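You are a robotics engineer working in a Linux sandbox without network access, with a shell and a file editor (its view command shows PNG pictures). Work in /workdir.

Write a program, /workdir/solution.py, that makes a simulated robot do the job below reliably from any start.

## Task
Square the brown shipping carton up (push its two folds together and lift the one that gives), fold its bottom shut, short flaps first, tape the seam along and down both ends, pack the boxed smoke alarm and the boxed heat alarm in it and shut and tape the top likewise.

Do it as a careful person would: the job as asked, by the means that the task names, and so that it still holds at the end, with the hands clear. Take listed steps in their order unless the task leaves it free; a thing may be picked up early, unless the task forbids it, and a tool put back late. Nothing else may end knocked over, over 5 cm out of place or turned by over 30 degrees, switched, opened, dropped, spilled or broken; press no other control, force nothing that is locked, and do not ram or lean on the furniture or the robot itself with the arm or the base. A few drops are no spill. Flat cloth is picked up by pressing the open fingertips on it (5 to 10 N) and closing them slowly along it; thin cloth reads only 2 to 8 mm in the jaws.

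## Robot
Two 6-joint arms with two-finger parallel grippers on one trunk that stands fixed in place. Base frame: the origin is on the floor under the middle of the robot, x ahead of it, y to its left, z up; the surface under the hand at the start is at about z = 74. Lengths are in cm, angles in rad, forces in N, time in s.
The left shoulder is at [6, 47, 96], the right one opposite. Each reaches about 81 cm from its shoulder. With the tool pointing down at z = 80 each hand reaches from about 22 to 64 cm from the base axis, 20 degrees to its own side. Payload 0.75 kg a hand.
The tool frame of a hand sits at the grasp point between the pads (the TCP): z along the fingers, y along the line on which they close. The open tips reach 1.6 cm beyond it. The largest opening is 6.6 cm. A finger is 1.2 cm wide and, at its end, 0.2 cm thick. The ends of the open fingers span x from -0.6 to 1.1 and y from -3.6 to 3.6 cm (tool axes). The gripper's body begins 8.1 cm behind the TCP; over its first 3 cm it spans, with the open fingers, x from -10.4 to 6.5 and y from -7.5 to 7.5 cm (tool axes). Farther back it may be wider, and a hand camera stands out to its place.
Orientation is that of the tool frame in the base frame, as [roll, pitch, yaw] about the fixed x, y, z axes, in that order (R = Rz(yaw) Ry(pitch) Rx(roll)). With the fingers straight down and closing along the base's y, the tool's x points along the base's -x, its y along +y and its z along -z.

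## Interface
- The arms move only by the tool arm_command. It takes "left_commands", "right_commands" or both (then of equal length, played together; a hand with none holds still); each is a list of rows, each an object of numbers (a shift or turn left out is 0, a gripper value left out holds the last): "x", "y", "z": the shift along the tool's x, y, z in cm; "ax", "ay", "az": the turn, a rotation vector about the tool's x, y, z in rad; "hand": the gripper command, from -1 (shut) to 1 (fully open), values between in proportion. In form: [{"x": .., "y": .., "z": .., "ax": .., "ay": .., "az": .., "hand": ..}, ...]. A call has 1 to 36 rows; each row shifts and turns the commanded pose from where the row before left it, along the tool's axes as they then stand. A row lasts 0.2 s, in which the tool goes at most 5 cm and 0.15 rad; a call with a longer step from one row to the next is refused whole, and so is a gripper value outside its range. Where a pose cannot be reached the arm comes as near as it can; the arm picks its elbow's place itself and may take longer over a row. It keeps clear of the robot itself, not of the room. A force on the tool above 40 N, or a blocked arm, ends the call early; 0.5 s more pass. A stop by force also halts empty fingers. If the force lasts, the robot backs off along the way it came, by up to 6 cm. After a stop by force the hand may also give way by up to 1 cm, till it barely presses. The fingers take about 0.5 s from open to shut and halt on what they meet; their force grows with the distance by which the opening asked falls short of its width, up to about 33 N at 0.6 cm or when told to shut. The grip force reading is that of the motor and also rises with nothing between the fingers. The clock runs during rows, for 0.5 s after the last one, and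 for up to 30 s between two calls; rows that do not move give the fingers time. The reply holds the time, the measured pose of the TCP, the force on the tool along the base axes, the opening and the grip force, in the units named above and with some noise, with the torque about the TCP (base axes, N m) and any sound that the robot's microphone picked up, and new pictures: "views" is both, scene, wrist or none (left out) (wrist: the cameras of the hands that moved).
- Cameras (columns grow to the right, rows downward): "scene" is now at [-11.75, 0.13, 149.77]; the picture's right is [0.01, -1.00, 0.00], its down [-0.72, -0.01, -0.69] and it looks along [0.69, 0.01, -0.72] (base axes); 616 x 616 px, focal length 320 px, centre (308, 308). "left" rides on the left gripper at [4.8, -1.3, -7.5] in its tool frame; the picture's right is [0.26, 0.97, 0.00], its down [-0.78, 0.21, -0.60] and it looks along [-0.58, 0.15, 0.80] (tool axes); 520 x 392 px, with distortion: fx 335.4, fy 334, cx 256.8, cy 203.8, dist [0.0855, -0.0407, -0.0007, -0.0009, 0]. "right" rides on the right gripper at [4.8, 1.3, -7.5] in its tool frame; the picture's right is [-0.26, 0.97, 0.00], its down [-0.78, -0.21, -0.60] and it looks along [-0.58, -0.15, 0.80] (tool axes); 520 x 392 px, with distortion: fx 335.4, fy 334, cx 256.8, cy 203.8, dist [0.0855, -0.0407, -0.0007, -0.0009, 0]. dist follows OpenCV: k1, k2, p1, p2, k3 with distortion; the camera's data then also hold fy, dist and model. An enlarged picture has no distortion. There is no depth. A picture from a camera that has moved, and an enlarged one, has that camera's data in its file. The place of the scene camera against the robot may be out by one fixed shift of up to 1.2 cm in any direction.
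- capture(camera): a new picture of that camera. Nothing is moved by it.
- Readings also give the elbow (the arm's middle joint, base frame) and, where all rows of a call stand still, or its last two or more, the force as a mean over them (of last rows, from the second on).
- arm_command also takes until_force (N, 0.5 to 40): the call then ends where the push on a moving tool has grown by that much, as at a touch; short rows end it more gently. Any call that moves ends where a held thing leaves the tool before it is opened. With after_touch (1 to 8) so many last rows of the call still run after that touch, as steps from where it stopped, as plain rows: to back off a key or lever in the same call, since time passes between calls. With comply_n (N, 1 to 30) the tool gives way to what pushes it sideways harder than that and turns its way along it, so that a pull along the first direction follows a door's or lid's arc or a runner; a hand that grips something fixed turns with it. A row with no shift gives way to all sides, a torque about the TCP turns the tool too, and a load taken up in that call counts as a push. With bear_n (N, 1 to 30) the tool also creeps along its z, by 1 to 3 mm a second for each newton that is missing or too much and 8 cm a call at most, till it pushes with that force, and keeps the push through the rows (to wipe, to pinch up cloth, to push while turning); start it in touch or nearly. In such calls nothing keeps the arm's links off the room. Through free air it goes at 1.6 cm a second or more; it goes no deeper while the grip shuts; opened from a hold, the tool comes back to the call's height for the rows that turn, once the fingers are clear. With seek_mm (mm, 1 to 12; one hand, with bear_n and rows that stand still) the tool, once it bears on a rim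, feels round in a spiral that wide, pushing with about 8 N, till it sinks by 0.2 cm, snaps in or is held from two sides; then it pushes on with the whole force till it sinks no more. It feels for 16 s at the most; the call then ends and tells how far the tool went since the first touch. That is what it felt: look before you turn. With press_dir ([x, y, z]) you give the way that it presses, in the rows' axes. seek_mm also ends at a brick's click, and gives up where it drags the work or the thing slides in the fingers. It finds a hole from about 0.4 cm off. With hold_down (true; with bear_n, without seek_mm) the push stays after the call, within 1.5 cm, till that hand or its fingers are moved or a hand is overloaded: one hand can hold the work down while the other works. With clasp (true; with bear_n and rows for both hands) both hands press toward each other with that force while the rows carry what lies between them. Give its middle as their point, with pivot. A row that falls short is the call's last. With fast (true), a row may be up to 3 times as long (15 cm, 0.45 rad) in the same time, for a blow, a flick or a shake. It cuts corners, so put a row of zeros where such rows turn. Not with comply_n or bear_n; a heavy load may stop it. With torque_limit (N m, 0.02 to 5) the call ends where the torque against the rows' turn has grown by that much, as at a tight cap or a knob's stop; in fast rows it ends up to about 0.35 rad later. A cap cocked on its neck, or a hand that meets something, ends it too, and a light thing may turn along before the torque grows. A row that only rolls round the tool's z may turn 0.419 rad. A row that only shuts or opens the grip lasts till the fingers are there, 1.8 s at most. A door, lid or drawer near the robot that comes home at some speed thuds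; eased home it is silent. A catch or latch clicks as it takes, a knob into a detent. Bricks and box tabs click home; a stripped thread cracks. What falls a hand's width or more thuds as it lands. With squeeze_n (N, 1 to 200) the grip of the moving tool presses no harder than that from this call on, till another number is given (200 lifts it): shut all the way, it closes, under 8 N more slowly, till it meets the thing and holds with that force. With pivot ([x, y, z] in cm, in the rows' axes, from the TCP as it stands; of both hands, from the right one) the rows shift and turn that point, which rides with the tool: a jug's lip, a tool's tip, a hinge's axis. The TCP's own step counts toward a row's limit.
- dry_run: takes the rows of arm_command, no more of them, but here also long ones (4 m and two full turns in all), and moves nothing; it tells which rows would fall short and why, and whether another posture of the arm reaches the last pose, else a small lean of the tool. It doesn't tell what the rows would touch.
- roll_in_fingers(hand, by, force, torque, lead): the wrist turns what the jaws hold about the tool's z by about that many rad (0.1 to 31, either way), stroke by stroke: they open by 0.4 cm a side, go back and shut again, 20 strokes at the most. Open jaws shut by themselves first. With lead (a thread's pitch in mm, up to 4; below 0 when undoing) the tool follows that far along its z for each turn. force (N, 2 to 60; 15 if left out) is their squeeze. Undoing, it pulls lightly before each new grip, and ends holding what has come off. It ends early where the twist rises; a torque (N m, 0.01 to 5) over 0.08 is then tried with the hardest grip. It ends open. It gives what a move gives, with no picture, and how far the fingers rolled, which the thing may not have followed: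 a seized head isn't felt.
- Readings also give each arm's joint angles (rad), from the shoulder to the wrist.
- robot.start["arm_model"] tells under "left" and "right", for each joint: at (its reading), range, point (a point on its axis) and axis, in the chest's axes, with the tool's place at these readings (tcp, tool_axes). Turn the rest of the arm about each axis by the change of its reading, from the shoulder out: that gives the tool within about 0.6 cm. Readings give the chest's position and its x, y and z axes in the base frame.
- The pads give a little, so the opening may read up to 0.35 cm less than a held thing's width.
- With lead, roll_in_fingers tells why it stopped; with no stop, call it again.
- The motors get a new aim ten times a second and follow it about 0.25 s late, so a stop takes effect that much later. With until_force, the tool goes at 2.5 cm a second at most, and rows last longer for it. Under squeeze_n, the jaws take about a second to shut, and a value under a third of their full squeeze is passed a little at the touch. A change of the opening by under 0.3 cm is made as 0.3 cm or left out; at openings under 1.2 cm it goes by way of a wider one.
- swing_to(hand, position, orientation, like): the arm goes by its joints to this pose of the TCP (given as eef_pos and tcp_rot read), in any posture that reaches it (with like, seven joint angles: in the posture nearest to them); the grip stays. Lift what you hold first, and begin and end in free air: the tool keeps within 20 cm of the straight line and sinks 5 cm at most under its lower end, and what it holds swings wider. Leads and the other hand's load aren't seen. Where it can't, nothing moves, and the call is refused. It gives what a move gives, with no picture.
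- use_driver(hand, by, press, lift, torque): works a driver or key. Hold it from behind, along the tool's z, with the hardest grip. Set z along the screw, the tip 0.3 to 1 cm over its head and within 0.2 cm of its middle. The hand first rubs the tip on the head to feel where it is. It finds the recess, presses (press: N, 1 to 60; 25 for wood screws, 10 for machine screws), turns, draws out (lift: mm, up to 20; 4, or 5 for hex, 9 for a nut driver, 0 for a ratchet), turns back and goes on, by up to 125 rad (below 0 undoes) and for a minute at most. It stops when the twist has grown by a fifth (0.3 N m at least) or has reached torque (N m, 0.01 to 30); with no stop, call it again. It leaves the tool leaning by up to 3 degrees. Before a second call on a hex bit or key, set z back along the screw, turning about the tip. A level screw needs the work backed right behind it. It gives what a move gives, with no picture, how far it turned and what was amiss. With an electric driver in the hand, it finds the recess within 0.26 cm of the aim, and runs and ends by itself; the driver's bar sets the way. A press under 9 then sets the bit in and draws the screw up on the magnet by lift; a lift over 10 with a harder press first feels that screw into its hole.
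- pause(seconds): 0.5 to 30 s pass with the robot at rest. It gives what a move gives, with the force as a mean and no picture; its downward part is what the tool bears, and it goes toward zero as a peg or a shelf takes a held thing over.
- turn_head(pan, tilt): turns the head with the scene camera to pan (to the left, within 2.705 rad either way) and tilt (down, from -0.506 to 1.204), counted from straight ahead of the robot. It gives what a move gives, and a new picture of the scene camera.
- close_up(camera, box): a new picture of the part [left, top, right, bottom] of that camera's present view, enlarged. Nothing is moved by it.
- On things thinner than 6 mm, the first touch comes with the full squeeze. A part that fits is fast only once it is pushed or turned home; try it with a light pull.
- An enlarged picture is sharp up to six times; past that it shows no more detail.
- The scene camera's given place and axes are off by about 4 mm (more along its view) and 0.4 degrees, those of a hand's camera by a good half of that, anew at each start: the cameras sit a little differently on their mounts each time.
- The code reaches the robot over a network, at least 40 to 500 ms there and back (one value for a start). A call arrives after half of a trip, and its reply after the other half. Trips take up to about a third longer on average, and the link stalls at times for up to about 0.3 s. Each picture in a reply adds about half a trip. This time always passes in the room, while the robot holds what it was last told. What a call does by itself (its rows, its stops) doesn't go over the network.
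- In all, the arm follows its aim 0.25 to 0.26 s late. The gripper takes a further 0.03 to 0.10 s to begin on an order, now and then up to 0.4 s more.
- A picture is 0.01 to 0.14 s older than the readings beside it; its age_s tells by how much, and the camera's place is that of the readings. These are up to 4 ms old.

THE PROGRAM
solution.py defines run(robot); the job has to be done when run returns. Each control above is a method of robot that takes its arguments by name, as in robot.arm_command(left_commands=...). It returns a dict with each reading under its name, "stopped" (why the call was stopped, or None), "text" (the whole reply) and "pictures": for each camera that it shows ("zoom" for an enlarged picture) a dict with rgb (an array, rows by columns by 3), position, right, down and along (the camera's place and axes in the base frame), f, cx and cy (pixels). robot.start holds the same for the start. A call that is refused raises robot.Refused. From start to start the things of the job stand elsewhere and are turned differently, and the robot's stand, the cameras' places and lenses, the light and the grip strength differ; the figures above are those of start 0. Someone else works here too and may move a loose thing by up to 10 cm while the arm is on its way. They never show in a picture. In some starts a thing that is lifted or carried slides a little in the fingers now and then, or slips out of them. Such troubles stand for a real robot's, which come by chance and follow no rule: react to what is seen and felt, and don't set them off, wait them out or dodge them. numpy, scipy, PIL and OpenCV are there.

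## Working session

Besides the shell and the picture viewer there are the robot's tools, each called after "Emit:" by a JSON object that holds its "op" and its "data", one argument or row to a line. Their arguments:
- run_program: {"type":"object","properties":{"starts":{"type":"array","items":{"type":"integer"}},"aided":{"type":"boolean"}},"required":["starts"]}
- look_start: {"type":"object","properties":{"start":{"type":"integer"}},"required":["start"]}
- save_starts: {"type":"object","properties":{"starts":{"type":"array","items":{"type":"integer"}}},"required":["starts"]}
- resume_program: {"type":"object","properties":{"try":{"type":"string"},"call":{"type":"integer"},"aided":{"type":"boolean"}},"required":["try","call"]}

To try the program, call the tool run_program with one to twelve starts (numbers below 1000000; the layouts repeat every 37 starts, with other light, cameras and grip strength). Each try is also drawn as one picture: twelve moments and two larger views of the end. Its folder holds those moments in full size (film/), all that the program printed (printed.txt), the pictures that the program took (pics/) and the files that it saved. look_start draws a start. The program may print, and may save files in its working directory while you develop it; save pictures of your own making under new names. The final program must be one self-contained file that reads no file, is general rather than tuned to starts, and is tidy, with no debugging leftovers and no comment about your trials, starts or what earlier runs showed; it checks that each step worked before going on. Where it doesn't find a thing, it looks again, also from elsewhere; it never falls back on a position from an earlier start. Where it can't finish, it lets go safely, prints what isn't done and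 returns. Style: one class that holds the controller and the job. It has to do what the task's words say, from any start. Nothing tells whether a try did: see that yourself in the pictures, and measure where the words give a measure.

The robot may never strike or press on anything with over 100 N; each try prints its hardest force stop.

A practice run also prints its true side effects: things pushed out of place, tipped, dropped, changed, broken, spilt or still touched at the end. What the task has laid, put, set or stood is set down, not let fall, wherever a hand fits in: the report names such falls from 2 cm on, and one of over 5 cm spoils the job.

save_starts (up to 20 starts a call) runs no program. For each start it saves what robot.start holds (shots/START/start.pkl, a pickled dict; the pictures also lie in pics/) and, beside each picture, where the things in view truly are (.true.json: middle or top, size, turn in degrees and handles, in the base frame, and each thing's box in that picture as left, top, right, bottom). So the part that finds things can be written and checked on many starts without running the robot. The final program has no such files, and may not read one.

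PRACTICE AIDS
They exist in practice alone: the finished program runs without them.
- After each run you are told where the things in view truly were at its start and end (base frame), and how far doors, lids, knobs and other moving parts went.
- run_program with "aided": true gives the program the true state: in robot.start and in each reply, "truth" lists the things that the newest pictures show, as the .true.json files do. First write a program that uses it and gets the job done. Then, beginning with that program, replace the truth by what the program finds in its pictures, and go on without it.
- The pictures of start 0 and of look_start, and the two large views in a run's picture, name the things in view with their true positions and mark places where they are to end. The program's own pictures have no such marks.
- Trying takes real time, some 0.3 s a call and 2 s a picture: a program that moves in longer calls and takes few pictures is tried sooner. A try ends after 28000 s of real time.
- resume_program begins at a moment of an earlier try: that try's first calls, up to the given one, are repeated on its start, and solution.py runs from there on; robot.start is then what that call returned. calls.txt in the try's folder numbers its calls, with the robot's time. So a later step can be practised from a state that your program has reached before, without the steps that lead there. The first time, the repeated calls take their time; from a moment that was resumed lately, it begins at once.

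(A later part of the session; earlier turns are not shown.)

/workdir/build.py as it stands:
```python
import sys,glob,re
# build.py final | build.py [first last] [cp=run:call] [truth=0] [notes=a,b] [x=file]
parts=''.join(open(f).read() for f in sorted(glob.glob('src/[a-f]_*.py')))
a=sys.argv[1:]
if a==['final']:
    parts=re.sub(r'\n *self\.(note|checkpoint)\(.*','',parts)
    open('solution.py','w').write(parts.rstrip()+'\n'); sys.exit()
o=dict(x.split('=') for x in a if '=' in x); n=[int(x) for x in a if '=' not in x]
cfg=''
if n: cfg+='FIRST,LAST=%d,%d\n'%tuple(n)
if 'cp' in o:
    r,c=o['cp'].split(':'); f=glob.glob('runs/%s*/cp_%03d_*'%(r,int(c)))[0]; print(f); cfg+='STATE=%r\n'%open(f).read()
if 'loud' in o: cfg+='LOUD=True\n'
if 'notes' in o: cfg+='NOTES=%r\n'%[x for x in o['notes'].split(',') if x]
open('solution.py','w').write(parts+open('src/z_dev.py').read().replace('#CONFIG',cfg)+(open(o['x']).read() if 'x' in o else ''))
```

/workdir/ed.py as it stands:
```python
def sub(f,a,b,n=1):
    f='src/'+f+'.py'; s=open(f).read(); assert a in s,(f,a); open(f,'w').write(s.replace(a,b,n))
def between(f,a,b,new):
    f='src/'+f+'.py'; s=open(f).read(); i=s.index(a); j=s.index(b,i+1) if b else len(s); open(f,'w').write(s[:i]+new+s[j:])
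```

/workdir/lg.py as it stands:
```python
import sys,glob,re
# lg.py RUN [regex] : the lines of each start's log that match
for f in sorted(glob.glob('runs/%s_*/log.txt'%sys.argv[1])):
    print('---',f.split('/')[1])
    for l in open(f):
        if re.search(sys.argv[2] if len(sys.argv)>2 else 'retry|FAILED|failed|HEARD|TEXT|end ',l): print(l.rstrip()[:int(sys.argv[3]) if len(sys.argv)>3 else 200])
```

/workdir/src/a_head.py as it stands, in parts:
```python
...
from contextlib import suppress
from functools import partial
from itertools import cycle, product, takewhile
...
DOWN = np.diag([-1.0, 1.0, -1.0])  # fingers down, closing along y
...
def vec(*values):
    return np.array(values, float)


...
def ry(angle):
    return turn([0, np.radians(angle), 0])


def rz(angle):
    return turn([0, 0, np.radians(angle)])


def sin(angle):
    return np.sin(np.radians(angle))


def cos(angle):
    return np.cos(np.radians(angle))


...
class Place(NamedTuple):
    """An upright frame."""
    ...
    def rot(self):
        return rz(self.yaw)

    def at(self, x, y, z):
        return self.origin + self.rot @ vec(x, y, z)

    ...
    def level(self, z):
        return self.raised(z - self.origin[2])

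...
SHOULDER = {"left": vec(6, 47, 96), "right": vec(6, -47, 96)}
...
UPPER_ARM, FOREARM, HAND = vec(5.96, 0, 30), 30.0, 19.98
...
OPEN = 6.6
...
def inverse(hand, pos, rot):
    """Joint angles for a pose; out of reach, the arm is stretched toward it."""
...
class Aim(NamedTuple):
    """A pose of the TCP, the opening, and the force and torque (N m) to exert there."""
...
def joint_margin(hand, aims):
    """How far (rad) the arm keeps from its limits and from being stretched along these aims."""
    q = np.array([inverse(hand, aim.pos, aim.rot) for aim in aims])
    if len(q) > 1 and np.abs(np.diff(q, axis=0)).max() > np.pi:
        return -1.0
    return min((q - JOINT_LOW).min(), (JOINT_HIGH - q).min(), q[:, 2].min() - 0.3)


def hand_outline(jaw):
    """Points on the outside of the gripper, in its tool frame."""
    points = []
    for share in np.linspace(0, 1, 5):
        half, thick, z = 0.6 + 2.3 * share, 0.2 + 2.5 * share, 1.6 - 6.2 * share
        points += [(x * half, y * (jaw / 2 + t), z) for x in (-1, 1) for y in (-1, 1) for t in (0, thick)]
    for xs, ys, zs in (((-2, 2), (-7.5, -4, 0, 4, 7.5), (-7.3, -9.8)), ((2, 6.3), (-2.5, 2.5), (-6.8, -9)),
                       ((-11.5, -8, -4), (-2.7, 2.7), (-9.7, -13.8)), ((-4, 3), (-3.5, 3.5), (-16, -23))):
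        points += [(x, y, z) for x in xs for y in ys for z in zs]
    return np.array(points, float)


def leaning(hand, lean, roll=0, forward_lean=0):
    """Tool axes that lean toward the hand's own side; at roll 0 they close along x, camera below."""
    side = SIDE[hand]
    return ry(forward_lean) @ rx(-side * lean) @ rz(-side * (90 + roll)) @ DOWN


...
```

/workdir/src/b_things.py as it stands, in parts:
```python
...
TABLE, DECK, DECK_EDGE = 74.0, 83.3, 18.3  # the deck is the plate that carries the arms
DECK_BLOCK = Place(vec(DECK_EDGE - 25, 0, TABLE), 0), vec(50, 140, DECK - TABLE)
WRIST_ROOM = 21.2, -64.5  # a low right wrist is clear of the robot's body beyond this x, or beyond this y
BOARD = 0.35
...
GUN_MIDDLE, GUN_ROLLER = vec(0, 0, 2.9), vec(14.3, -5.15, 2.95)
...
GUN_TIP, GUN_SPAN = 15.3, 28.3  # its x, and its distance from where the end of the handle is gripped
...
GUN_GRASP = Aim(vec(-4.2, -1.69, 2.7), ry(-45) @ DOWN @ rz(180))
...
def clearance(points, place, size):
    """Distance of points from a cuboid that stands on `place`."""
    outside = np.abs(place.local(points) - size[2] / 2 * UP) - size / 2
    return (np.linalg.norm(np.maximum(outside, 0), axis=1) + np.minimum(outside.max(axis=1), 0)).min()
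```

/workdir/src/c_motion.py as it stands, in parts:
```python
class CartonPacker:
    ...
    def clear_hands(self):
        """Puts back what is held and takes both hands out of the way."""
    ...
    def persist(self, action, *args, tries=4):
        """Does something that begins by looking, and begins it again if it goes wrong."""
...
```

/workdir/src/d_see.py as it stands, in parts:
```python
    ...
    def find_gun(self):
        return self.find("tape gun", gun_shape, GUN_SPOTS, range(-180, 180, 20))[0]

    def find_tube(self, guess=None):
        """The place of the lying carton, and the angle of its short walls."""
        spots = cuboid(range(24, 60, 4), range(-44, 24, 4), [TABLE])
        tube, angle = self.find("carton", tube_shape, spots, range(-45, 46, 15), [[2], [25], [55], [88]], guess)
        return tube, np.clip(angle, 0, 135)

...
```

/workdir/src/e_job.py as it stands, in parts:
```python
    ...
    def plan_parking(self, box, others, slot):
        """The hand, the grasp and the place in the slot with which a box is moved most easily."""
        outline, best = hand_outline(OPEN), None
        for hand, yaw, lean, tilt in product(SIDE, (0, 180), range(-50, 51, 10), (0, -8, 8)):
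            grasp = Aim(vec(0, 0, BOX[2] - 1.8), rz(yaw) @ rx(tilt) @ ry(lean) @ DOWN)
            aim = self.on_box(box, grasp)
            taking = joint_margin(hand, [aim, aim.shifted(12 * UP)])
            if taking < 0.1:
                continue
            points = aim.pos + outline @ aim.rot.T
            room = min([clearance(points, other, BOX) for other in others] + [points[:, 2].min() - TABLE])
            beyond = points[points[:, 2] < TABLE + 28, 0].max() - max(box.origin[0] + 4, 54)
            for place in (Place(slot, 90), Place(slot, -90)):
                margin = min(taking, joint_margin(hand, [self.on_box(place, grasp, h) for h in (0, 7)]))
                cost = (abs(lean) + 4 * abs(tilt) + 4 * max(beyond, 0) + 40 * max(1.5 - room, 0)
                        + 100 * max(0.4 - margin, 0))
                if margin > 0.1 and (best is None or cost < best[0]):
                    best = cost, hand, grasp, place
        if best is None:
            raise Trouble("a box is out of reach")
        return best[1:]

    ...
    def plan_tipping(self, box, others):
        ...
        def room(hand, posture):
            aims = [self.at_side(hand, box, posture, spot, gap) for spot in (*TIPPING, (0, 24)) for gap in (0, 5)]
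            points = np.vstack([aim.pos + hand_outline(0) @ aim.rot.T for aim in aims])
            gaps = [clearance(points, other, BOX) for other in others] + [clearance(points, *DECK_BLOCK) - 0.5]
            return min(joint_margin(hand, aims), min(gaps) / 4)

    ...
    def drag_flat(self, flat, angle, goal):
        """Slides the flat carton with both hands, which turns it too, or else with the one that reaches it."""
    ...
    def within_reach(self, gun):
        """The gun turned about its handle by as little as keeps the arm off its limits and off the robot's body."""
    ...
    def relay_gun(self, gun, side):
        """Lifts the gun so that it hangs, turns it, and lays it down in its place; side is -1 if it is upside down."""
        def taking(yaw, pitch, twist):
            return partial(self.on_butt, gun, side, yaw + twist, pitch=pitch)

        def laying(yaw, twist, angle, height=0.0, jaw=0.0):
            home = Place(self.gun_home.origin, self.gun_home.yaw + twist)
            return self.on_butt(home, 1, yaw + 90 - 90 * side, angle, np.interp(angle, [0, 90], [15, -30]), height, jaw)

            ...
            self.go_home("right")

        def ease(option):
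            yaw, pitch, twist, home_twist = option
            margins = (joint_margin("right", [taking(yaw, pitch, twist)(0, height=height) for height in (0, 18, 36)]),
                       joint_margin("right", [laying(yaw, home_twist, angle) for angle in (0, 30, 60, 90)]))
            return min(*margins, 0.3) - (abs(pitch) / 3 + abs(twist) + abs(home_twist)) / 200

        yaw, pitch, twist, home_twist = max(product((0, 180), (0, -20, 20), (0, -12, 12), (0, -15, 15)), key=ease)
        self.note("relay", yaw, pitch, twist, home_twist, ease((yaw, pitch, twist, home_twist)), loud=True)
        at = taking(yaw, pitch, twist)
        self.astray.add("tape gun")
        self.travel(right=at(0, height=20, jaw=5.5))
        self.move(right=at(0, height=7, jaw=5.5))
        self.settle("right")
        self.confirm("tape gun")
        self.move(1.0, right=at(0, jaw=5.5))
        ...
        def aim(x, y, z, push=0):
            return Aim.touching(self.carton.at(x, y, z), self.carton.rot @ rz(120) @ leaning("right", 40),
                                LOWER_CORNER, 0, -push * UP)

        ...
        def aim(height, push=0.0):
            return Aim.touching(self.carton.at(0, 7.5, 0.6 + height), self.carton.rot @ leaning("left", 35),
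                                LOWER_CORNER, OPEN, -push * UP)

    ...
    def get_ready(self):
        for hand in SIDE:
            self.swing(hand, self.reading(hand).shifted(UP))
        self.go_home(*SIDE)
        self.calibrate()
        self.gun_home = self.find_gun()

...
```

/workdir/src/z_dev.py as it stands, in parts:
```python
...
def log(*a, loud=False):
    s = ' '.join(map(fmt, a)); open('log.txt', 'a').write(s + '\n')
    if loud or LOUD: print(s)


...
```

```bash
cd /workdir; python3 lg.py 136 'relay|retry|lies|back|FAIL' 260 | head -40; ls runs/136*; tail -5 runs/136*/printed.txt | cut -c1-300
```

```text
--- 136_start43
85 relay 0 0 0 0 0.30
lies (36.1 -50.6 74.0|5) None
113 relay 0 0 0 0 0.23
back (42.3 -52.8 74.0|5) (42.2 -53.3 74.0|5)
141 relay 0 0 0 0 0.30
lies (34.7 -46.7 74.0|16) None
171 relay 0 0 0 0 0.21
176 retry tidy_gun a pose was out of reach  |  wall - B - - - 0 T - - - -
188 relay 0 0 0 0 0.21
194 retry tidy_gun a pose was out of reach  |  wall - B - - - 0 T - - - -
206 relay 0 0 0 0 0.21
213 retry tidy_gun a pose was out of reach  |  wall - B - - - 0 T - - - -
225 relay 0 0 0 0 0.21
FAILED Trouble('a pose was out of reach') ['custom:1849', 'persist:748', 'tidy_gun:1659', 'ready_gun:1485', 'relay_gun:1471', 'move:578', 'play:544', 'after_stop:555']
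--- 136_start90
89 relay 0 0 0 0 0.30
lies (36.2 -51.8 74.0|2) None
119 relay 0 0 0 0 0.23
back (37.3 -64.1 74.0|2) (37.0 -63.9 74.0|5)
147 relay 0 0 0 0 0.30
lies (35.0 -47.8 74.0|13) None
175 relay 0 0 0 0 0.21
181 retry tidy_gun a pose was out of reach  |  wall - B - - - 0 T - - - 0
193 relay 0 0 0 0 0.21
198 retry tidy_gun a pose was out of reach  |  wall - B - - - 0 T - - - 0
210 relay 0 0 0 0 0.21
216 retry tidy_gun a pose was out of reach  |  wall - B - - - 0 T - - - 0
228 relay 0 0 0 0 0.21
FAILED Trouble('a pose was out of reach') ['custom:1849', 'persist:748', 'tidy_gun:1659', 'ready_gun:1485', 'relay_gun:1471', 'move:578', 'play:544', 'after_stop:555']
runs/136_start43:
calls.txt
film
film.png
g006_tip.json
g006_tip.png
g008_tip.json
g008_tip.png
g010_tip.json
g010_tip.png
g012_tip.json
g012_tip.png
g014_tip.json
g014_tip.png
g016_tip.json
g016_tip.png
g018_tip.json
g018_tip.png
g020_tip.json
g020_tip.png
g022_tip.json
g022_tip.png
g024_tip.json
g024_tip.png
g027_tape_gun.json
g027_tape_gun.png
g029_smoke_alarm.json
g029_smoke_alarm.png
g031_heat_alarm.json
g031_heat_alarm.png
g046_smoke_alarm.json
g046_smoke_alarm.png
g048_heat_alarm.json
g048_heat_alarm.png
g064_smoke_alarm.json
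g064_smoke_alarm.png
g066_heat_alarm.json
g066_heat_alarm.png
g068_carton.json
g068_carton.png
g073_still.json
g073_still.png
g085_tape_gun.json
g085_tape_gun.png
g089_still.json
g089_still.png
g105_tape_gun.json
g105_tape_gun.png
g113_tape_gun.json
g113_tape_gun.png
g116_still.json
g116_still.png
g137_tape_gun.json
g137_tape_gun.png
g139_tape_gun.json
g139_tape_gun.png
g141_tape_gun.json
g141_tape_gun.png
g147_still.json
g147_still.png
g163_tape_gun.json
g163_tape_gun.png
g171_tape_gun.json
g171_tape_gun.png
g174_still.json
g174_still.png
g176_retry.json
g176_retry.png
g188_tape_gun.json
g188_tape_gun.png
g192_still.json
g192_still.png
g194_retry.json
g194_retry.png
g206_tape_gun.json
g206_tape_gun.png
g211_still.json
g211_still.png
g213_retry.json
g213_retry.png
g225_tape_gun.json
g225_tape_gun.png
g228_still.json
g228_still.png
g230_failed.json
g230_failed.png
log.txt
pics
printed.txt
solution.py

runs/136_start90:
calls.txt
film
film.png
g006_tip.json
g006_tip.png
g008_tip.json
g008_tip.png
g010_tip.json
g010_tip.png
g012_tip.json
g012_tip.png
g014_tip.json
g014_tip.png
g016_tip.json
g016_tip.png
g018_tip.json
g018_tip.png
g020_tip.json
g020_tip.png
g022_tip.json
g022_tip.png
g024_tip.json
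g024_tip.png
g027_tape_gun.json
g027_tape_gun.png
g029_smoke_alarm.json
g029_smoke_alarm.png
g031_heat_alarm.json
g031_heat_alarm.png
g049_smoke_alarm.json
g049_smoke_alarm.png
g051_heat_alarm.json
g051_heat_alarm.png
g073_smoke_alarm.json
g073_smoke_alarm.png
g075_heat_alarm.json
g075_heat_alarm.png
g077_carton.json
g077_carton.png
g080_still.json
g080_still.png
g089_tape_gun.json
g089_tape_gun.png
g095_still.json
g095_still.png
g111_tape_gun.json
g111_tape_gun.png
g119_tape_gun.json
g119_tape_gun.png
g123_still.json
g123_still.png
g143_tape_gun.json
g143_tape_gun.png
g145_tape_gun.json
g145_tape_gun.png
g147_tape_gun.json
g147_tape_gun.png
g152_still.json
g152_still.png
g167_tape_gun.json
g167_tape_gun.png
g175_tape_gun.json
g175_tape_gun.png
g179_still.json
g179_still.png
g181_retry.json
g181_retry.png
g193_tape_gun.json
g193_tape_gun.png
g196_still.json
g196_still.png
g198_retry.json
g198_retry.png
g210_tape_gun.json
g210_tape_gun.png
g214_still.json
g214_still.png
g216_retry.json
g216_retry.png
g228_tape_gun.json
g228_tape_gun.png
g231_still.json
g231_still.png
g233_failed.json
g233_failed.png
log.txt
pics
printed.txt
solution.pytail: option used in invalid context -- 5
```

```bash
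cd /workdir; grep -n "body" runs/136_start43/log.txt runs/136_start43/calls.txt | head -5 | cut -c1-400; cat > k14.py <<'E'
exec(''.join(open(f).read() for f in ('src/a_head.py','src/b_things.py')))
def on_butt(place, side, yaw, angle, pitch, height=0.0, jaw=0.0):
    spot = place.at(GUN_TIP - GUN_SPAN * cos(angle), side * GUN_GRASP.pos[1], GUN_MIDDLE[2] * cos(angle) + GUN_SPAN * sin(angle) + height)
    return Aim(spot, place.rot @ ry(pitch) @ rz(yaw) @ DOWN, jaw)
for g in ((36.1,-50.6,5),(34.7,-46.7,16),(37,-56,-10),(38,-50,5),(33,-50,0)):
    gun=Place(vec(g[0],g[1],TABLE),g[2]); print(g)
    for yaw,pitch in product((0,180),(0,-20,20,35)):
        aims=[on_butt(gun,1,yaw,0,pitch,h) for h in (0,7,18,36)]
        print('  ',yaw,pitch,'margin %.2f'%joint_margin('right',aims),'deck',[round(clearance(a.pos+hand_outline(5.5)@a.rot.T,*DECK_BLOCK),1) for a in aims[:2]],'wrist',(aims[0].pos-HAND*aims[0].rot[:,2]).round(1), inverse('right',aims[0].pos,aims[0].rot).round(2))
E
python3 k14.py
```

```text
runs/136_start43/log.txt:91:  TEXT 175 right hand out of reach, approached as far as the arm can: row 4 (row 4: the arm would meet the robot's body; 
runs/136_start43/log.txt:98:  TEXT 193 right hand out of reach, approached as far as the arm can: row 4 (row 4: the arm would meet the robot's body; 
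runs/136_start43/log.txt:105:  TEXT 212 right hand out of reach, approached as far as the arm can: row 4 (row 4: the arm would meet the robot's body; 
runs/136_start43/log.txt:112:  TEXT 229 right hand out of reach, approached as far as the arm can: row 4 (row 4: the arm would meet the robot's body; 
(36.1, -50.6, 5)
   0 0 margin 0.23 deck [np.float64(0.4), np.float64(3.6)] wrist [ 23.3 -53.4  96.9] [-0.36  0.1   2.72  0.    0.33 -0.44]
   0 -20 margin 0.16 deck [np.float64(-2.2), np.float64(2.9)] wrist [ 16.5 -54.   95.7] [-0.59  0.08  2.92  2.13  0.26 -2.79]
   0 20 margin 0.12 deck [np.float64(2.5), np.float64(3.6)] wrist [ 30.1 -52.8  95.7] [-0.24  0.26  2.49 -0.16  0.73 -0.18]
   0 35 margin -0.04 deck [np.float64(3.3), np.float64(3.3)] wrist [ 34.7 -52.4  93.3] [-0.19  0.42  2.33 -0.19  1.   -0.12]
   180 0 margin 0.23 deck [np.float64(1.6), np.float64(3.6)] wrist [ 23.3 -53.4  96.9] [-0.36  0.1   2.72  0.    0.33  2.7 ]
   180 -20 margin 0.16 deck [np.float64(-1.2), np.float64(2.9)] wrist [ 16.5 -54.   95.7] [-0.59  0.08  2.92  2.13  0.26  0.35]
   180 20 margin 0.09 deck [np.float64(3.4), np.float64(3.6)] wrist [ 30.1 -52.8  95.7] [-0.24  0.26  2.49 -0.16  0.73  2.96]
   180 35 margin -0.04 deck [np.float64(3.3), np.float64(3.3)] wrist [ 34.7 -52.4  93.3] [-0.19  0.42  2.33 -0.19  1.    3.02]
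(34.7, -46.7, 16)
   0 0 margin 0.21 deck [np.float64(0.1), np.float64(2.3)] wrist [ 22.7 -51.9  96.9] [-0.29  0.08  2.76  0.    0.31 -0.57]
   0 -20 margin 0.17 deck [np.float64(-2.2), np.float64(1.8)] wrist [ 16.1 -53.8  95.7] [-0.59  0.08  2.93  1.93  0.28 -2.78]
   0 20 margin 0.12 deck [np.float64(1.8), np.float64(2.5)] wrist [ 29.2 -50.   95.7] [-0.13  0.24  2.54 -0.21  0.69 -0.22]
   0 35 margin -0.03 deck [np.float64(2.2), np.float64(2.2)] wrist [ 33.7 -48.7  93.3] [-0.06  0.4   2.38 -0.24  0.96 -0.15]
   180 0 margin 0.21 deck [np.float64(0.1), np.float64(2.3)] wrist [ 22.7 -51.9  96.9] [-0.29  0.08  2.76  0.    0.31  2.58]
   180 -20 margin 0.17 deck [np.float64(-1.3), np.float64(1.8)] wrist [ 16.1 -53.8  95.7] [-0.59  0.08  2.93  1.93  0.28  0.36]
   180 20 margin 0.12 deck [np.float64(1.8), np.float64(2.5)] wrist [ 29.2 -50.   95.7] [-0.13  0.24  2.54 -0.21  0.69  2.92]
   180 35 margin -0.03 deck [np.float64(2.2), np.float64(2.2)] wrist [ 33.7 -48.7  93.3] [-0.06  0.4   2.38 -0.24  0.96  3.  ]
(37, -56, -10)
   0 0 margin 0.25 deck [np.float64(0.4), np.float64(3.8)] wrist [ 23.9 -55.4  96.9] [-0.44  0.12  2.67  0.    0.35 -0.26]
   0 -20 margin 0.12 deck [np.float64(-2.2), np.float64(3.1)] wrist [ 17.2 -54.2  95.7] [-0.57  0.09  2.9   2.47  0.22 -2.86]
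   0 20 margin 0.11 deck [np.float64(2.7), np.float64(4.0)] wrist [ 30.6 -56.6  95.7] [-0.37  0.29  2.43 -0.1   0.76 -0.12]
   0 35 margin -0.06 deck [np.float64(3.7), np.float64(3.7)] wrist [ 35.2 -57.4  93.3] [-0.34  0.45  2.26 -0.11  1.04 -0.08]
   180 0 margin 0.18 deck [np.float64(1.8), np.float64(3.8)] wrist [ 23.9 -55.4  96.9] [-0.44  0.12  2.67  0.    0.35  2.88]
   180 -20 margin 0.12 deck [np.float64(-1.2), np.float64(3.1)] wrist [ 17.2 -54.2  95.7] [-0.57  0.09  2.9   2.47  0.22  0.28]
   180 20 margin 0.03 deck [np.float64(3.5), np.float64(4.0)] wrist [ 30.6 -56.6  95.7] [-0.37  0.29  2.43 -0.1   0.76  3.03]
   180 35 margin -0.06 deck [np.float64(3.7), np.float64(3.7)] wrist [ 35.2 -57.4  93.3] [-0.34  0.45  2.26 -0.11  1.04  3.06]
(38, -50, 5)
   0 0 margin 0.25 deck [np.float64(0.6), np.float64(5.2)] wrist [ 25.2 -52.8  96.9] [-0.29  0.13  2.66  0.    0.35 -0.38]
   0 -20 margin 0.13 deck [np.float64(-1.5), np.float64(4.2)] wrist [ 18.4 -53.4  95.7] [-0.48  0.1   2.87  2.18  0.23 -2.73]
   0 20 margin 0.12 deck [np.float64(3.8), np.float64(5.5)] wrist [ 32.  -52.2  95.7] [-0.2   0.29  2.43 -0.14  0.76 -0.17]
   0 35 margin -0.05 deck [np.float64(5.2), np.float64(5.2)] wrist [ 36.6 -51.8  93.3] [-0.16  0.45  2.26 -0.16  1.04 -0.12]
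   180 0 margin 0.25 deck [np.float64(3.3), np.float64(5.2)] wrist [ 25.2 -52.8  96.9] [-0.29  0.13  2.66  0.    0.35  2.76]
   180 -20 margin 0.13 deck [np.float64(-1.2), np.float64(4.2)] wrist [ 18.4 -53.4  95.7] [-0.48  0.1   2.87  2.18  0.23  0.41]
   180 20 margin 0.08 deck [np.float64(5.3), np.float64(5.5)] wrist [ 32.  -52.2  95.7] [-0.2   0.29  2.43 -0.14  0.76  2.97]
   180 35 margin -0.05 deck [np.float64(5.2), np.float64(5.2)] wrist [ 36.6 -51.8  93.3] [-0.16  0.45  2.26 -0.16  1.04  3.02]
(33, -50, 0)
   0 0 margin 0.17 deck [np.float64(-1.2), np.float64(0.8)] wrist [ 20.  -51.7  96.9] [-0.32  0.03  2.84  0.    0.27 -0.32]
   0 -20 margin -0.02 deck [np.float64(-2.6), np.float64(0.6)] wrist [ 13.2 -51.7  95.7] [-0.58  0.05  3.05  2.5   0.32 -3.08]
   0 20 margin 0.08 deck [np.float64(0.5), np.float64(0.6)] wrist [ 26.8 -51.7  95.7] [-0.22  0.2   2.62 -0.12  0.66 -0.11]
   0 35 margin -0.07 deck [np.float64(0.3), np.float64(0.3)] wrist [ 31.5 -51.7  93.3] [-0.18  0.37  2.45 -0.13  0.93 -0.07]
   180 0 margin 0.17 deck [np.float64(-1.2), np.float64(0.8)] wrist [ 20.  -51.7  96.9] [-0.32  0.03  2.84  0.    0.27  2.82]
   180 -20 margin 0.05 deck [np.float64(-2.6), np.float64(0.6)] wrist [ 13.2 -51.7  95.7] [-0.58  0.05  3.05  2.5   0.32  0.06]
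   180 20 margin 0.02 deck [np.float64(0.5), np.float64(0.6)] wrist [ 26.8 -51.7  95.7] [-0.22  0.2   2.62 -0.12  0.66  3.03]
   180 35 margin -0.07 deck [np.float64(0.3), np.float64(0.3)] wrist [ 31.5 -51.7  93.3] [-0.18  0.37  2.45 -0.13  0.93  3.07]
```

```bash
cd /workdir; cat > e25.py <<'E'
import sys; sys.path.insert(0,'/workdir')
from ed import *
sub('e_job','''            margins = (joint_margin("right", [taking(yaw, pitch, twist)(0, height=height) for height in (0, 18, 36)]),
                       joint_margin("right", [laying(yaw, home_twist, angle) for angle in (0, 30, 60, 90)]))
''','''            up = [taking(yaw, pitch, twist)(0, height=height) for height in (0, 18, 36)]
            down = [laying(yaw, home_twist, angle) for angle in (90, 60, 30, 0)]
            margins = joint_margin("right", up), joint_margin("right", down), clearance(outline_at(up[0]), *DECK_BLOCK) / 10
''')
sub('e_job','(0, -20, 20), (0, -12, 12), (0, -15, 15)','(0, -20, 12, 20), (0, -12, 12), (0, -15, 15)')
sub('a_head','''def leaning(hand''','''def outline_at(aim, jaw=OPEN):
    return aim.pos + hand_outline(jaw) @ aim.rot.T


def leaning(hand''')
sub('e_job','''        outline, best = hand_outline(OPEN), None
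''','''        best = None
''')
sub('e_job','points = aim.pos + outline @ aim.rot.T','points = outline_at(aim)')
sub('e_job','np.vstack([aim.pos + hand_outline(0) @ aim.rot.T for aim in aims])','np.vstack([outline_at(aim, 0) for aim in aims])')
sub('a_head','def hand_outline(jaw):','@cache\ndef hand_outline(jaw):')
sub('a_head','from functools import partial','from functools import cache, partial')
E
python3 e25.py; cat > x8.py <<'E'
def custom(job):
    job.get_ready()
    job.persist(job.park_boxes); 
    tube, _ = job.find_tube()
    job.drag_flat(tube, 2, Place(vec(38, -4, TABLE), 0))
    home = job.gun_home
    for x, y, yaw in ((34.5, -47, 15), (37, -56, -10), (38, -50, 5)):
        job.gun_home = Place(vec(x, y, TABLE), yaw)
        try: job.relay_gun(job.find_gun(), 1)
        except Trouble as t: log('LAYING FAILED', t, loud=True); job.clear_hands()
        job.gun_home = home
        g = job.find_gun(); log('lies', g, job.within_reach(g), loud=True)
        job.persist(job.tidy_gun)
        log('back', job.find_gun(), home, loud=True)
E
python3 build.py notes=x x=x8.py
```

```text
(no output)
```

Emit:
{"op": "run_program", "data": {
  "starts": [43,90],
  "aided": true
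}}

```text
start 43: the program ran to its end; ended at 417 s after 250 calls; force stops 0; side effects: sh smoke is still touched; sh heat is still touched; picture: runs/137_start43/film.png
truly, at the start (base frame, cm): brown shipping carton middle [36.6, -9.8, 74.2], turned -82.0 degrees; boxed smoke alarm middle [34.6, 13.0, 79.2], turned -4.0 degrees; brown shipping carton inside top [30.9, -10.6, 82.8], turned -82.0 degrees; boxed heat alarm middle [49.8, 16.8, 79.2], turned -153.0 degrees; brown shipping carton left wall middle [36.1, -6.4, 74.9], turned to 2.0 degrees (shut 90.0, open 0.0); brown shipping carton left bottom flap middle [25.9, -7.8, 74.9], turned to 0.0 degrees (shut 90.0, open 0.0); brown shipping carton front bottom flap middle [26.0, -11.3, 74.2], turned to 0.0 degrees (shut 90.0, open 0.0); brown shipping carton left top flap middle [46.2, -4.9, 74.9], turned to 0.0 degrees (shut 90.0, open 0.0); brown shipping carton back bottom flap middle [28.4, -28.2, 75.2], turned to 0.0 degrees (shut 90.0, open 0.0); brown shipping carton front top flap middle [47.1, -8.3, 74.2], turned to 0.0 degrees (shut 90.0, open 0.0); brown shipping carton back wall middle [39.0, -26.7, 75.2], turned to 178.0 degrees (shut 90.0, open 0.0); brown shipping carton back top flap middle [49.5, -25.1, 75.2], turned to 0.0 degrees (shut 90.0, open 0.0)
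truly, at the end (base frame, cm): brown shipping carton middle [37.9, 4.1, 74.2], turned -91.0 degrees; boxed smoke alarm middle [-7.0, -4.4, 88.5], turned 88.0 degrees; brown shipping carton inside top [32.2, 4.2, 82.8], turned -91.0 degrees; boxed heat alarm middle [5.7, -4.0, 88.5], turned -93.0 degrees; red tape gun middle [37.4, -56.3, 76.9], turned -9.0 degrees; small circuit board middle [27.5, -77.9, 76.1], turned -90.0 degrees; alarm cover middle [51.0, -75.5, 76.4], turned -65.0 degrees; brown shipping carton right bottom flap middle [27.3, -16.2, 74.5], turned to 0.1 degrees (shut 90.0, open 0.0); brown shipping carton back bottom flap middle [27.0, -12.6, 75.2], turned to 0.0 degrees (shut 90.0, open 0.0)
truly, parts that move: brown shipping carton left wall turns from 90 (shut) to 0 (open) degrees: 2 at the start, 2 to 2 on the way, 2 at the end; brown shipping carton left bottom flap turns from 90 (shut) to 0 (open) degrees: 0 at the start, 0 to 0 on the way, 0 at the end; brown shipping carton front bottom flap turns from 90 (shut) to 0 (open) degrees: 0 at the start, 0 to 0.1 on the way, 0.1 at the end; brown shipping carton left top flap turns from 90 (shut) to 0 (open) degrees: 0 at the start, 0 to 0 on the way, 0 at the end; brown shipping carton back bottom flap turns from 90 (shut) to 0 (open) degrees: 0 at the start, 0 to 0 on the way, 0 at the end; brown shipping carton front top flap turns from 90 (shut) to 0 (open) degrees: 0 at the start, 0 to 0 on the way, 0 at the end; brown shipping carton back wall turns from 90 (shut) to 0 (open) degrees: 178 at the start, 178 to 178 on the way, 178 at the end; brown shipping carton back top flap turns from 90 (shut) to 0 (open) degrees: 0 at the start, 0 to 0 on the way, 0 at the end
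91 relay 0 0 0 0 0.30  
lies (34.7 -46.7 74.0|16) None
113 fallen tape gun (34.6 -46.4 74.0|36) 0.25 0.92  
117 relay 0 20 0 0 0.09  
150 fallen tape gun (42.6 -52.4 74.0|25) 0.26 0.91  
back (42.5 -52.7 74.0|5) (42.1 -53.3 74.0|4)
158 relay 0 0 0 0 0.30  
lies (37.2 -55.7 74.0|-10) None
186 fallen tape gun (37.3 -55.4 74.0|10) 0.22 0.90  
190 relay 180 0 0 0 0.17  
  TEXT 196 right hand out of reach, approached as far as the arm can: row 3 (row 3: the arm would meet the robot's body; 
197 retry tidy_gun a pose was out of reach  |  wall - B - 0 - 0 T - - - -
205 fallen tape gun (37.4 -55.4 74.0|11) 0.22 0.90  
209 relay 180 0 0 0 0.17  
  TEXT 213 right hand out of reach, approached as far as the arm can: row 3 (row 3: the arm would meet the robot's body; 
214 retry tidy_gun a pose was out of reach  |  wall - B - 0 - 0 T - - - -
222 fallen tape gun (37.4 -55.4 74.0|11) 0.22 0.90  
226 relay 180 0 0 0 0.17  
  TEXT 231 right hand out of reach, approached as far as the arm can: row 3 (row 3: the arm would meet the robot's body; 
232 retry tidy_gun a pose was out of reach  |  wall - B - 0 - 0 T - - - -
240 fallen tape gun (37.4 -55.4 74.0|11) 0.22 0.90  
244 relay 180 0 0 0 0.17  
  TEXT 249 right hand out of reach, approached as far as the arm can: row 3 (row 3: the arm would meet the robot's body; 
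FAILED Trouble('a pose was out of reach') ['custom:1855', 'persist:753', 'tidy_gun:1665', 'ready_gun:1491', 'relay_gun:1477', 'move:583', 'play:549', 'after_stop:560']
250 failed  |  wall - B - 0 - 0 T - - - -

start 90: the program ran to its end; ended at 482 s after 269 calls; force stops 0; side effects: sh smoke is still touched; sh heat is still touched; picture: runs/137_start90/film.png
truly, at the start (base frame, cm): brown shipping carton middle [31.1, -21.2, 74.2], turned -83.0 degrees; boxed smoke alarm middle [31.4, 2.4, 79.2], turned -2.0 degrees; brown shipping carton inside top [25.5, -22.0, 82.8], turned -83.0 degrees; boxed heat alarm middle [49.2, 7.4, 79.2], turned -175.0 degrees; brown shipping carton left wall middle [30.7, -17.7, 74.9], turned to 2.0 degrees (shut 90.0, open 0.0); brown shipping carton left top flap middle [40.8, -16.4, 74.9], turned to 0.0 degrees (shut 90.0, open 0.0); brown shipping carton left bottom flap middle [20.5, -19.1, 74.9], turned to 0.0 degrees (shut 90.0, open 0.0); brown shipping carton back wall middle [33.3, -38.1, 75.2], turned to 178.0 degrees (shut 90.0, open 0.0); brown shipping carton front top flap middle [41.7, -19.8, 74.2], turned to 0.0 degrees (shut 90.0, open 0.0); brown shipping carton back top flap middle [43.9, -36.7, 75.2], turned to 0.0 degrees (shut 90.0, open 0.0); brown shipping carton back bottom flap middle [22.8, -39.4, 75.2], turned to 0.0 degrees (shut 90.0, open 0.0)
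truly, at the end (base frame, cm): brown shipping carton middle [41.5, 4.2, 74.2], turned -108.0 degrees; boxed smoke alarm middle [-6.1, -2.7, 88.5], turned -90.0 degrees; brown shipping carton inside top [36.1, 6.0, 82.8], turned -108.0 degrees; boxed heat alarm middle [6.7, -2.5, 88.5], turned -90.0 degrees; red tape gun middle [37.7, -64.1, 76.9], turned 3.0 degrees; brown shipping carton right wall middle [35.1, -15.3, 74.5], turned to 2.0 degrees (shut 90.0, open 0.0)
truly, parts that move: brown shipping carton left wall turns from 90 (shut) to 0 (open) degrees: 2 at the start, 2 to 2 on the way, 2 at the end; brown shipping carton left top flap turns from 90 (shut) to 0 (open) degrees: 0 at the start, 0 to 0 on the way, 0 at the end; brown shipping carton left bottom flap turns from 90 (shut) to 0 (open) degrees: 0 at the start, 0 to 0 on the way, 0 at the end; brown shipping carton back wall turns from 90 (shut) to 0 (open) degrees: 178 at the start, 178 to 178 on the way, 178 at the end; brown shipping carton front top flap turns from 90 (shut) to 0 (open) degrees: 0 at the start, 0 to 0.1 on the way, 0.1 at the end; brown shipping carton back top flap turns from 90 (shut) to 0 (open) degrees: 0 at the start, 0 to 0 on the way, 0 at the end; brown shipping carton back bottom flap turns from 90 (shut) to 0 (open) degrees: 0 at the start, 0 to 0 on the way, 0 at the end; brown shipping carton front bottom flap turns from 90 (shut) to 0 (open) degrees: 0 at the start, 0 to 0.1 on the way, 0.1 at the end
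89 relay 180 12 0 15 0.19  
lies (35.2 -47.2 74.0|27) (34.4 -46.6 74.0|39)
115 fallen tape gun (35.0 -46.8 74.0|48) 0.26 0.94  
back (37.3 -64.1 74.0|2) (36.9 -63.9 74.0|5)
145 relay 180 0 0 15 0.19  
lies (37.1 -56.5 74.0|3) None
172 fallen tape gun (37.1 -56.2 74.0|22) 0.26 0.92  
176 relay 180 0 0 0 0.27  
204 fallen tape gun (36.8 -64.3 74.0|22) 0.29 0.92  
back (36.8 -64.6 74.0|2) (36.9 -63.9 74.0|5)
212 relay 180 12 0 15 0.19  
lies (38.7 -50.5 74.0|18) (38.7 -50.5 74.0|18)
237 fallen tape gun (38.6 -50.2 74.0|37) 0.27 0.93  
back (37.4 -64.2 74.0|3) (36.9 -63.9 74.0|5)
```

```bash
cd /workdir; cat > e26.py <<'E'
import sys; sys.path.insert(0,'/workdir')
from ed import *
sub('e_job','''            margins = joint_margin("right", up), joint_margin("right", down), clearance(outline_at(up[0]), *DECK_BLOCK) / 10
            return min(*margins, 0.3) -''','''            room = min(clearance(outline_at(up[0]), *block) for block in (DECK_BLOCK, ARM_BLOCK))
            margin = min(joint_margin("right", up), joint_margin("right", down), room / 10, 0.3)
            return margin -''')
sub('b_things','''WRIST_ROOM =''','''ARM_BLOCK = Place(SHOULDER["right"], 0).level(DECK), vec(15, 15, 20)  # the foot of the right arm
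WRIST_ROOM =''')
E
python3 e26.py; sed -i 's/for x, y, yaw in .*/for x, y, yaw in ((37, -56, -10), (36, -53, -20), (35, -58, 0)):/' x8.py; python3 build.py notes=x x=x8.py
```

```text
(no output)
```

Emit:
{"op": "run_program", "data": {
  "starts": [43],
  "aided": true
}}

```text
start 43: the program ran to its end; ended at 332 s after 213 calls; force stops 0; side effects: sh smoke is still touched; sh heat is still touched; picture: runs/138_start43/film.png
truly, at the start (base frame, cm): brown shipping carton middle [36.6, -9.8, 74.2], turned -82.0 degrees; boxed smoke alarm middle [34.6, 13.0, 79.2], turned -4.0 degrees; brown shipping carton inside top [30.9, -10.6, 82.8], turned -82.0 degrees; boxed heat alarm middle [49.8, 16.8, 79.2], turned -153.0 degrees; brown shipping carton left wall middle [36.1, -6.4, 74.9], turned to 2.0 degrees (shut 90.0, open 0.0); brown shipping carton left bottom flap middle [25.9, -7.8, 74.9], turned to 0.0 degrees (shut 90.0, open 0.0); brown shipping carton front bottom flap middle [26.0, -11.3, 74.2], turned to 0.0 degrees (shut 90.0, open 0.0); brown shipping carton left top flap middle [46.2, -4.9, 74.9], turned to 0.0 degrees (shut 90.0, open 0.0); brown shipping carton back bottom flap middle [28.4, -28.2, 75.2], turned to 0.0 degrees (shut 90.0, open 0.0); brown shipping carton front top flap middle [47.1, -8.3, 74.2], turned to 0.0 degrees (shut 90.0, open 0.0); brown shipping carton back wall middle [39.0, -26.7, 75.2], turned to 178.0 degrees (shut 90.0, open 0.0); brown shipping carton back top flap middle [49.5, -25.1, 75.2], turned to 0.0 degrees (shut 90.0, open 0.0)
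truly, at the end (base frame, cm): brown shipping carton middle [37.8, 4.3, 74.2], turned -91.0 degrees; boxed smoke alarm middle [-7.0, -4.3, 88.5], turned 89.0 degrees; brown shipping carton inside top [32.1, 4.3, 82.8], turned -91.0 degrees; boxed heat alarm middle [6.3, -3.8, 88.5], turned -92.0 degrees; red tape gun middle [41.9, -54.0, 76.9], turned 6.0 degrees; brown shipping carton right bottom flap middle [27.3, -16.1, 74.5], turned to 0.1 degrees (shut 90.0, open 0.0)
truly, parts that move: brown shipping carton left wall turns from 90 (shut) to 0 (open) degrees: 2 at the start, 2 to 2 on the way, 2 at the end; brown shipping carton left bottom flap turns from 90 (shut) to 0 (open) degrees: 0 at the start, 0 to 0 on the way, 0 at the end; brown shipping carton front bottom flap turns from 90 (shut) to 0 (open) degrees: 0 at the start, 0 to 0.1 on the way, 0.1 at the end; brown shipping carton left top flap turns from 90 (shut) to 0 (open) degrees: 0 at the start, 0 to 0 on the way, 0 at the end; brown shipping carton back bottom flap turns from 90 (shut) to 0 (open) degrees: 0 at the start, 0 to 0 on the way, 0 at the end; brown shipping carton front top flap turns from 90 (shut) to 0 (open) degrees: 0 at the start, 0 to 0 on the way, 0 at the end; brown shipping carton back wall turns from 90 (shut) to 0 (open) degrees: 178 at the start, 178 to 178 on the way, 178 at the end; brown shipping carton back top flap turns from 90 (shut) to 0 (open) degrees: 0 at the start, 0 to 0 on the way, 0 at the end
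97 relay 0 0 0 0 0.30  
LAYING FAILED a thing slipped out of the fingers
lies (40.8 -54.6 74.0|8) (40.8 -54.6 74.0|8)
113 fallen tape gun (40.8 -54.3 74.0|28) 0.27 0.92  
back (40.9 -54.7 74.0|8) (42.2 -53.3 74.0|5)
121 relay 0 0 0 0 0.30  
lies (36.0 -52.8 74.0|-20) None
144 fallen tape gun (36.2 -52.5 74.0|-0) 0.20 0.91  
148 relay 0 12 0 0 0.09  
181 fallen tape gun (42.8 -52.4 74.0|26) 0.26 0.92  
back (42.8 -52.7 74.0|6) (42.2 -53.3 74.0|5)
189 relay 0 0 0 0 0.30  
LAYING FAILED a thing slipped out of the fingers
lies (41.7 -53.5 74.0|5) (41.7 -53.5 74.0|5)
207 fallen tape gun (41.8 -53.2 74.0|26) 0.26 0.92  
back (41.7 -53.5 74.0|5) (42.2 -53.3 74.0|5)
```

```bash
cd /workdir; grep -n -B6 -A3 "LAYING FAILED" runs/138_start43/log.txt | cut -c1-330; sed -n '98,106p;190,199p' runs/138_start43/calls.txt | cut -c1-200
```

```text
49-97 seen tape gun (42.2 -53.3 74.0|5) 0.92  ERR -0.20 0.48 -0.3
50-97 relay 0 0 0 0 0.30  
51-99 q arrival 0.12 [-0.05 -0.1   0.05]  
52-100 still (42.2 -53.3 74.0|5) (42.2 -53.3 74.0|4) 104.13 104.53 0.91  
53-101 q arrival 0.08 [-0.07 -0.04  0.01]  
54-  TEXT 103 stopped in row 8 (right hand): the held thing left the tool; the commanded pose is now the measured one
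55:LAYING FAILED a thing slipped out of the fingers
56-109 seen tape gun (40.8 -54.6 74.0|8) 0.92  ERR -0.26 0.48 -0.9
57-lies (40.8 -54.6 74.0|8) (40.8 -54.6 74.0|8)
58-113 fallen tape gun (40.8 -54.3 74.0|28) 0.27 0.92  
--
100-189 seen tape gun (42.8 -52.7 74.0|6) 0.92  ERR -0.21 0.51 -0.3
101-189 relay 0 0 0 0 0.30  
102-191 q arrival 0.45 [ 0.16 -0.35  0.23]  
103-193 still (42.8 -52.7 74.0|6) (42.8 -52.7 74.0|5) 103.00 103.42 0.91  
104-194 q arrival 0.35 [0.14 0.31 0.07]  
105-  TEXT 197 stopped in row 8 (right hand): the held thing left the tool; the commanded pose is now the measured one
106:LAYING FAILED a thing slipped out of the fingers
107-203 seen tape gun (41.7 -53.5 74.0|5) 0.92  ERR -0.17 0.48 -0.7
108-lies (41.7 -53.5 74.0|5) (41.7 -53.5 74.0|5)
109-207 fallen tape gun (41.8 -53.2 74.0|26) 0.26 0.92  
98 160.6 s arm_command
99 162.3 s arm_command
100 162.6 s close_up
101 165.0 s arm_command
102 166.6 s arm_command
103 169.5 s arm_command
104 171.3 s arm_command
105 172.4 s arm_command
106 175.4 s arm_command
190 302.7 s arm_command
191 304.5 s arm_command
192 305.4 s arm_command
193 305.7 s close_up
194 308.1 s arm_command
195 309.1 s arm_command
196 310.6 s arm_command
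197 313.4 s arm_command
198 315.2 s arm_command
199 316.3 s arm_command
```

```bash
cd /workdir; python3 build.py final; awk 'length>120 {print FILENAME": "FNR": "length": "$0}' solution.py; cat > lint.py <<'E'
import ast,re,collections
src=open('solution.py').read(); t=ast.parse(src)
words=collections.Counter(re.findall(r'[A-Za-z_]\w*',src))
defs=set()
for n in ast.walk(t):
    if isinstance(n,(ast.FunctionDef,ast.ClassDef)): defs.add(n.name)
    if isinstance(n,ast.alias): defs.add(n.asname or n.name)
for n in t.body:
    if isinstance(n,ast.Assign):
        for x in ast.walk(n.targets[0]):
            if isinstance(x,ast.Name): defs.add(x.id)
print('once:',[d for d in defs if words[d]<2])
for f in ast.walk(t):
    if isinstance(f,ast.FunctionDef):
        st={n.id for n in ast.walk(f) if isinstance(n,ast.Name) and isinstance(n.ctx,ast.Store)}|{a.arg for a in f.args.args}
        ld={n.id for n in ast.walk(f) if isinstance(n,ast.Name) and isinstance(n.ctx,ast.Load)}
        u=st-ld-{'_','self','cls'}
        if u: print(f.name,u)
at={n.attr for n in ast.walk(t) if isinstance(n,ast.Attribute) and isinstance(n.ctx,ast.Store)}
al={n.attr for n in ast.walk(t) if isinstance(n,ast.Attribute) and isinstance(n.ctx,ast.Load)}
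print('attrs',at-al)
E
python3 lint.py; wc solution.py
```

```text
solution.py: 313: 121:     handle = np.array([(x, -1.69 + 1.2 * cos(a), 2.9 + 1.8 * sin(a)) for x in (-15.35, -2.2) for a in range(0, 360, 30)])
solution.py: 322: 127:     shape = {colour: [solid * vec(1, -1, -1) + 2 * GUN_MIDDLE for solid in solids] for colour, solids in gun_shape(UP).items()}
solution.py: 633: 123:             return force > friction.setdefault(hand, force) + 2.5 and (self.felt(hand)[2] > 5 or self.miss(hand)[2] > 0.45)
solution.py: 898: 122:         self.carton, bend = self.find("carton", shape, spots, place.yaw + np.arange(-45, 46, 15), [[bend]], (place, bend))
solution.py: 964: 127:         return Aim.touching(box.at(end * (BOX[0] / 2 + gap), *spot), rz(wrap(box.yaw - 90, 180)) @ leaning(hand, 36, *posture),
solution.py: 988: 121:         goal = Place(vec(4, np.copysign(12, y), z) if z > DECK - 1 else vec(38, min(y, 10), z), 90 * round(box.yaw / 90))
solution.py: 1069: 121:             self.persist(self.pack_box, name, along, Aim(vec(offset, 0, BOX[2] - 1.5), rz(-90) @ leaning("right", lean)))
solution.py: 1083: 121:             contacts = {hand: ((-2, -1, 1.3), rot) for hand, (spot, rot) in contacts.items() if reaches(hand, spot, rot)}
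solution.py: 1107: 125:             return {"left": self.at_fold("left", fold, -0.8, height), "right": self.at_fold("right", fold, FLAT + 2, height)}
solution.py: 1177: 127:         self.move(0.7, right=[self.astride(fold, 90, push=4)] + [self.astride(fold, 92, jaw, push=4) for jaw in (3.4, 4.2, 5)])
solution.py: 1183: 123:         self.move(1.5, right=[self.astride(fold, a, 5, press=np.interp(a, [95, 120], [14, 4])) for a in range(97, 138, 5)])
solution.py: 1212: 122:             return {hand: Aim.touching(place.at(0, side * (END + gap), 0), place.rot @ ry(pitch) @ leaning(hand, 75, 180),
solution.py: 1307: 121:         self.move(1.5, right=[by_tip(angle) for angle in (80, 65, 50)] + [by_tip(50, off=3), by_rim(50).shifted(2 * UP)])
solution.py: 1309: 129:         self.move(1.0, right=[by_rim(angle, np.interp(angle, [50, 90, 97], [0, 2.5, 5])) for angle in np.linspace(50, limit, 7)])
solution.py: 1559: 121:             ahead, above = self.roll((edge + beyond, top, np.interp(beyond, [-1.5, -0.7], [50, 56]), (0, -8)), limit=4.5)
once: []
flipped_gun_shape {'eye'}
tube_shape {'eye'}
carton_shape {'eye'}
tip_up {'x'}
attrs set()
 1679 10063 84851 solution.py
```

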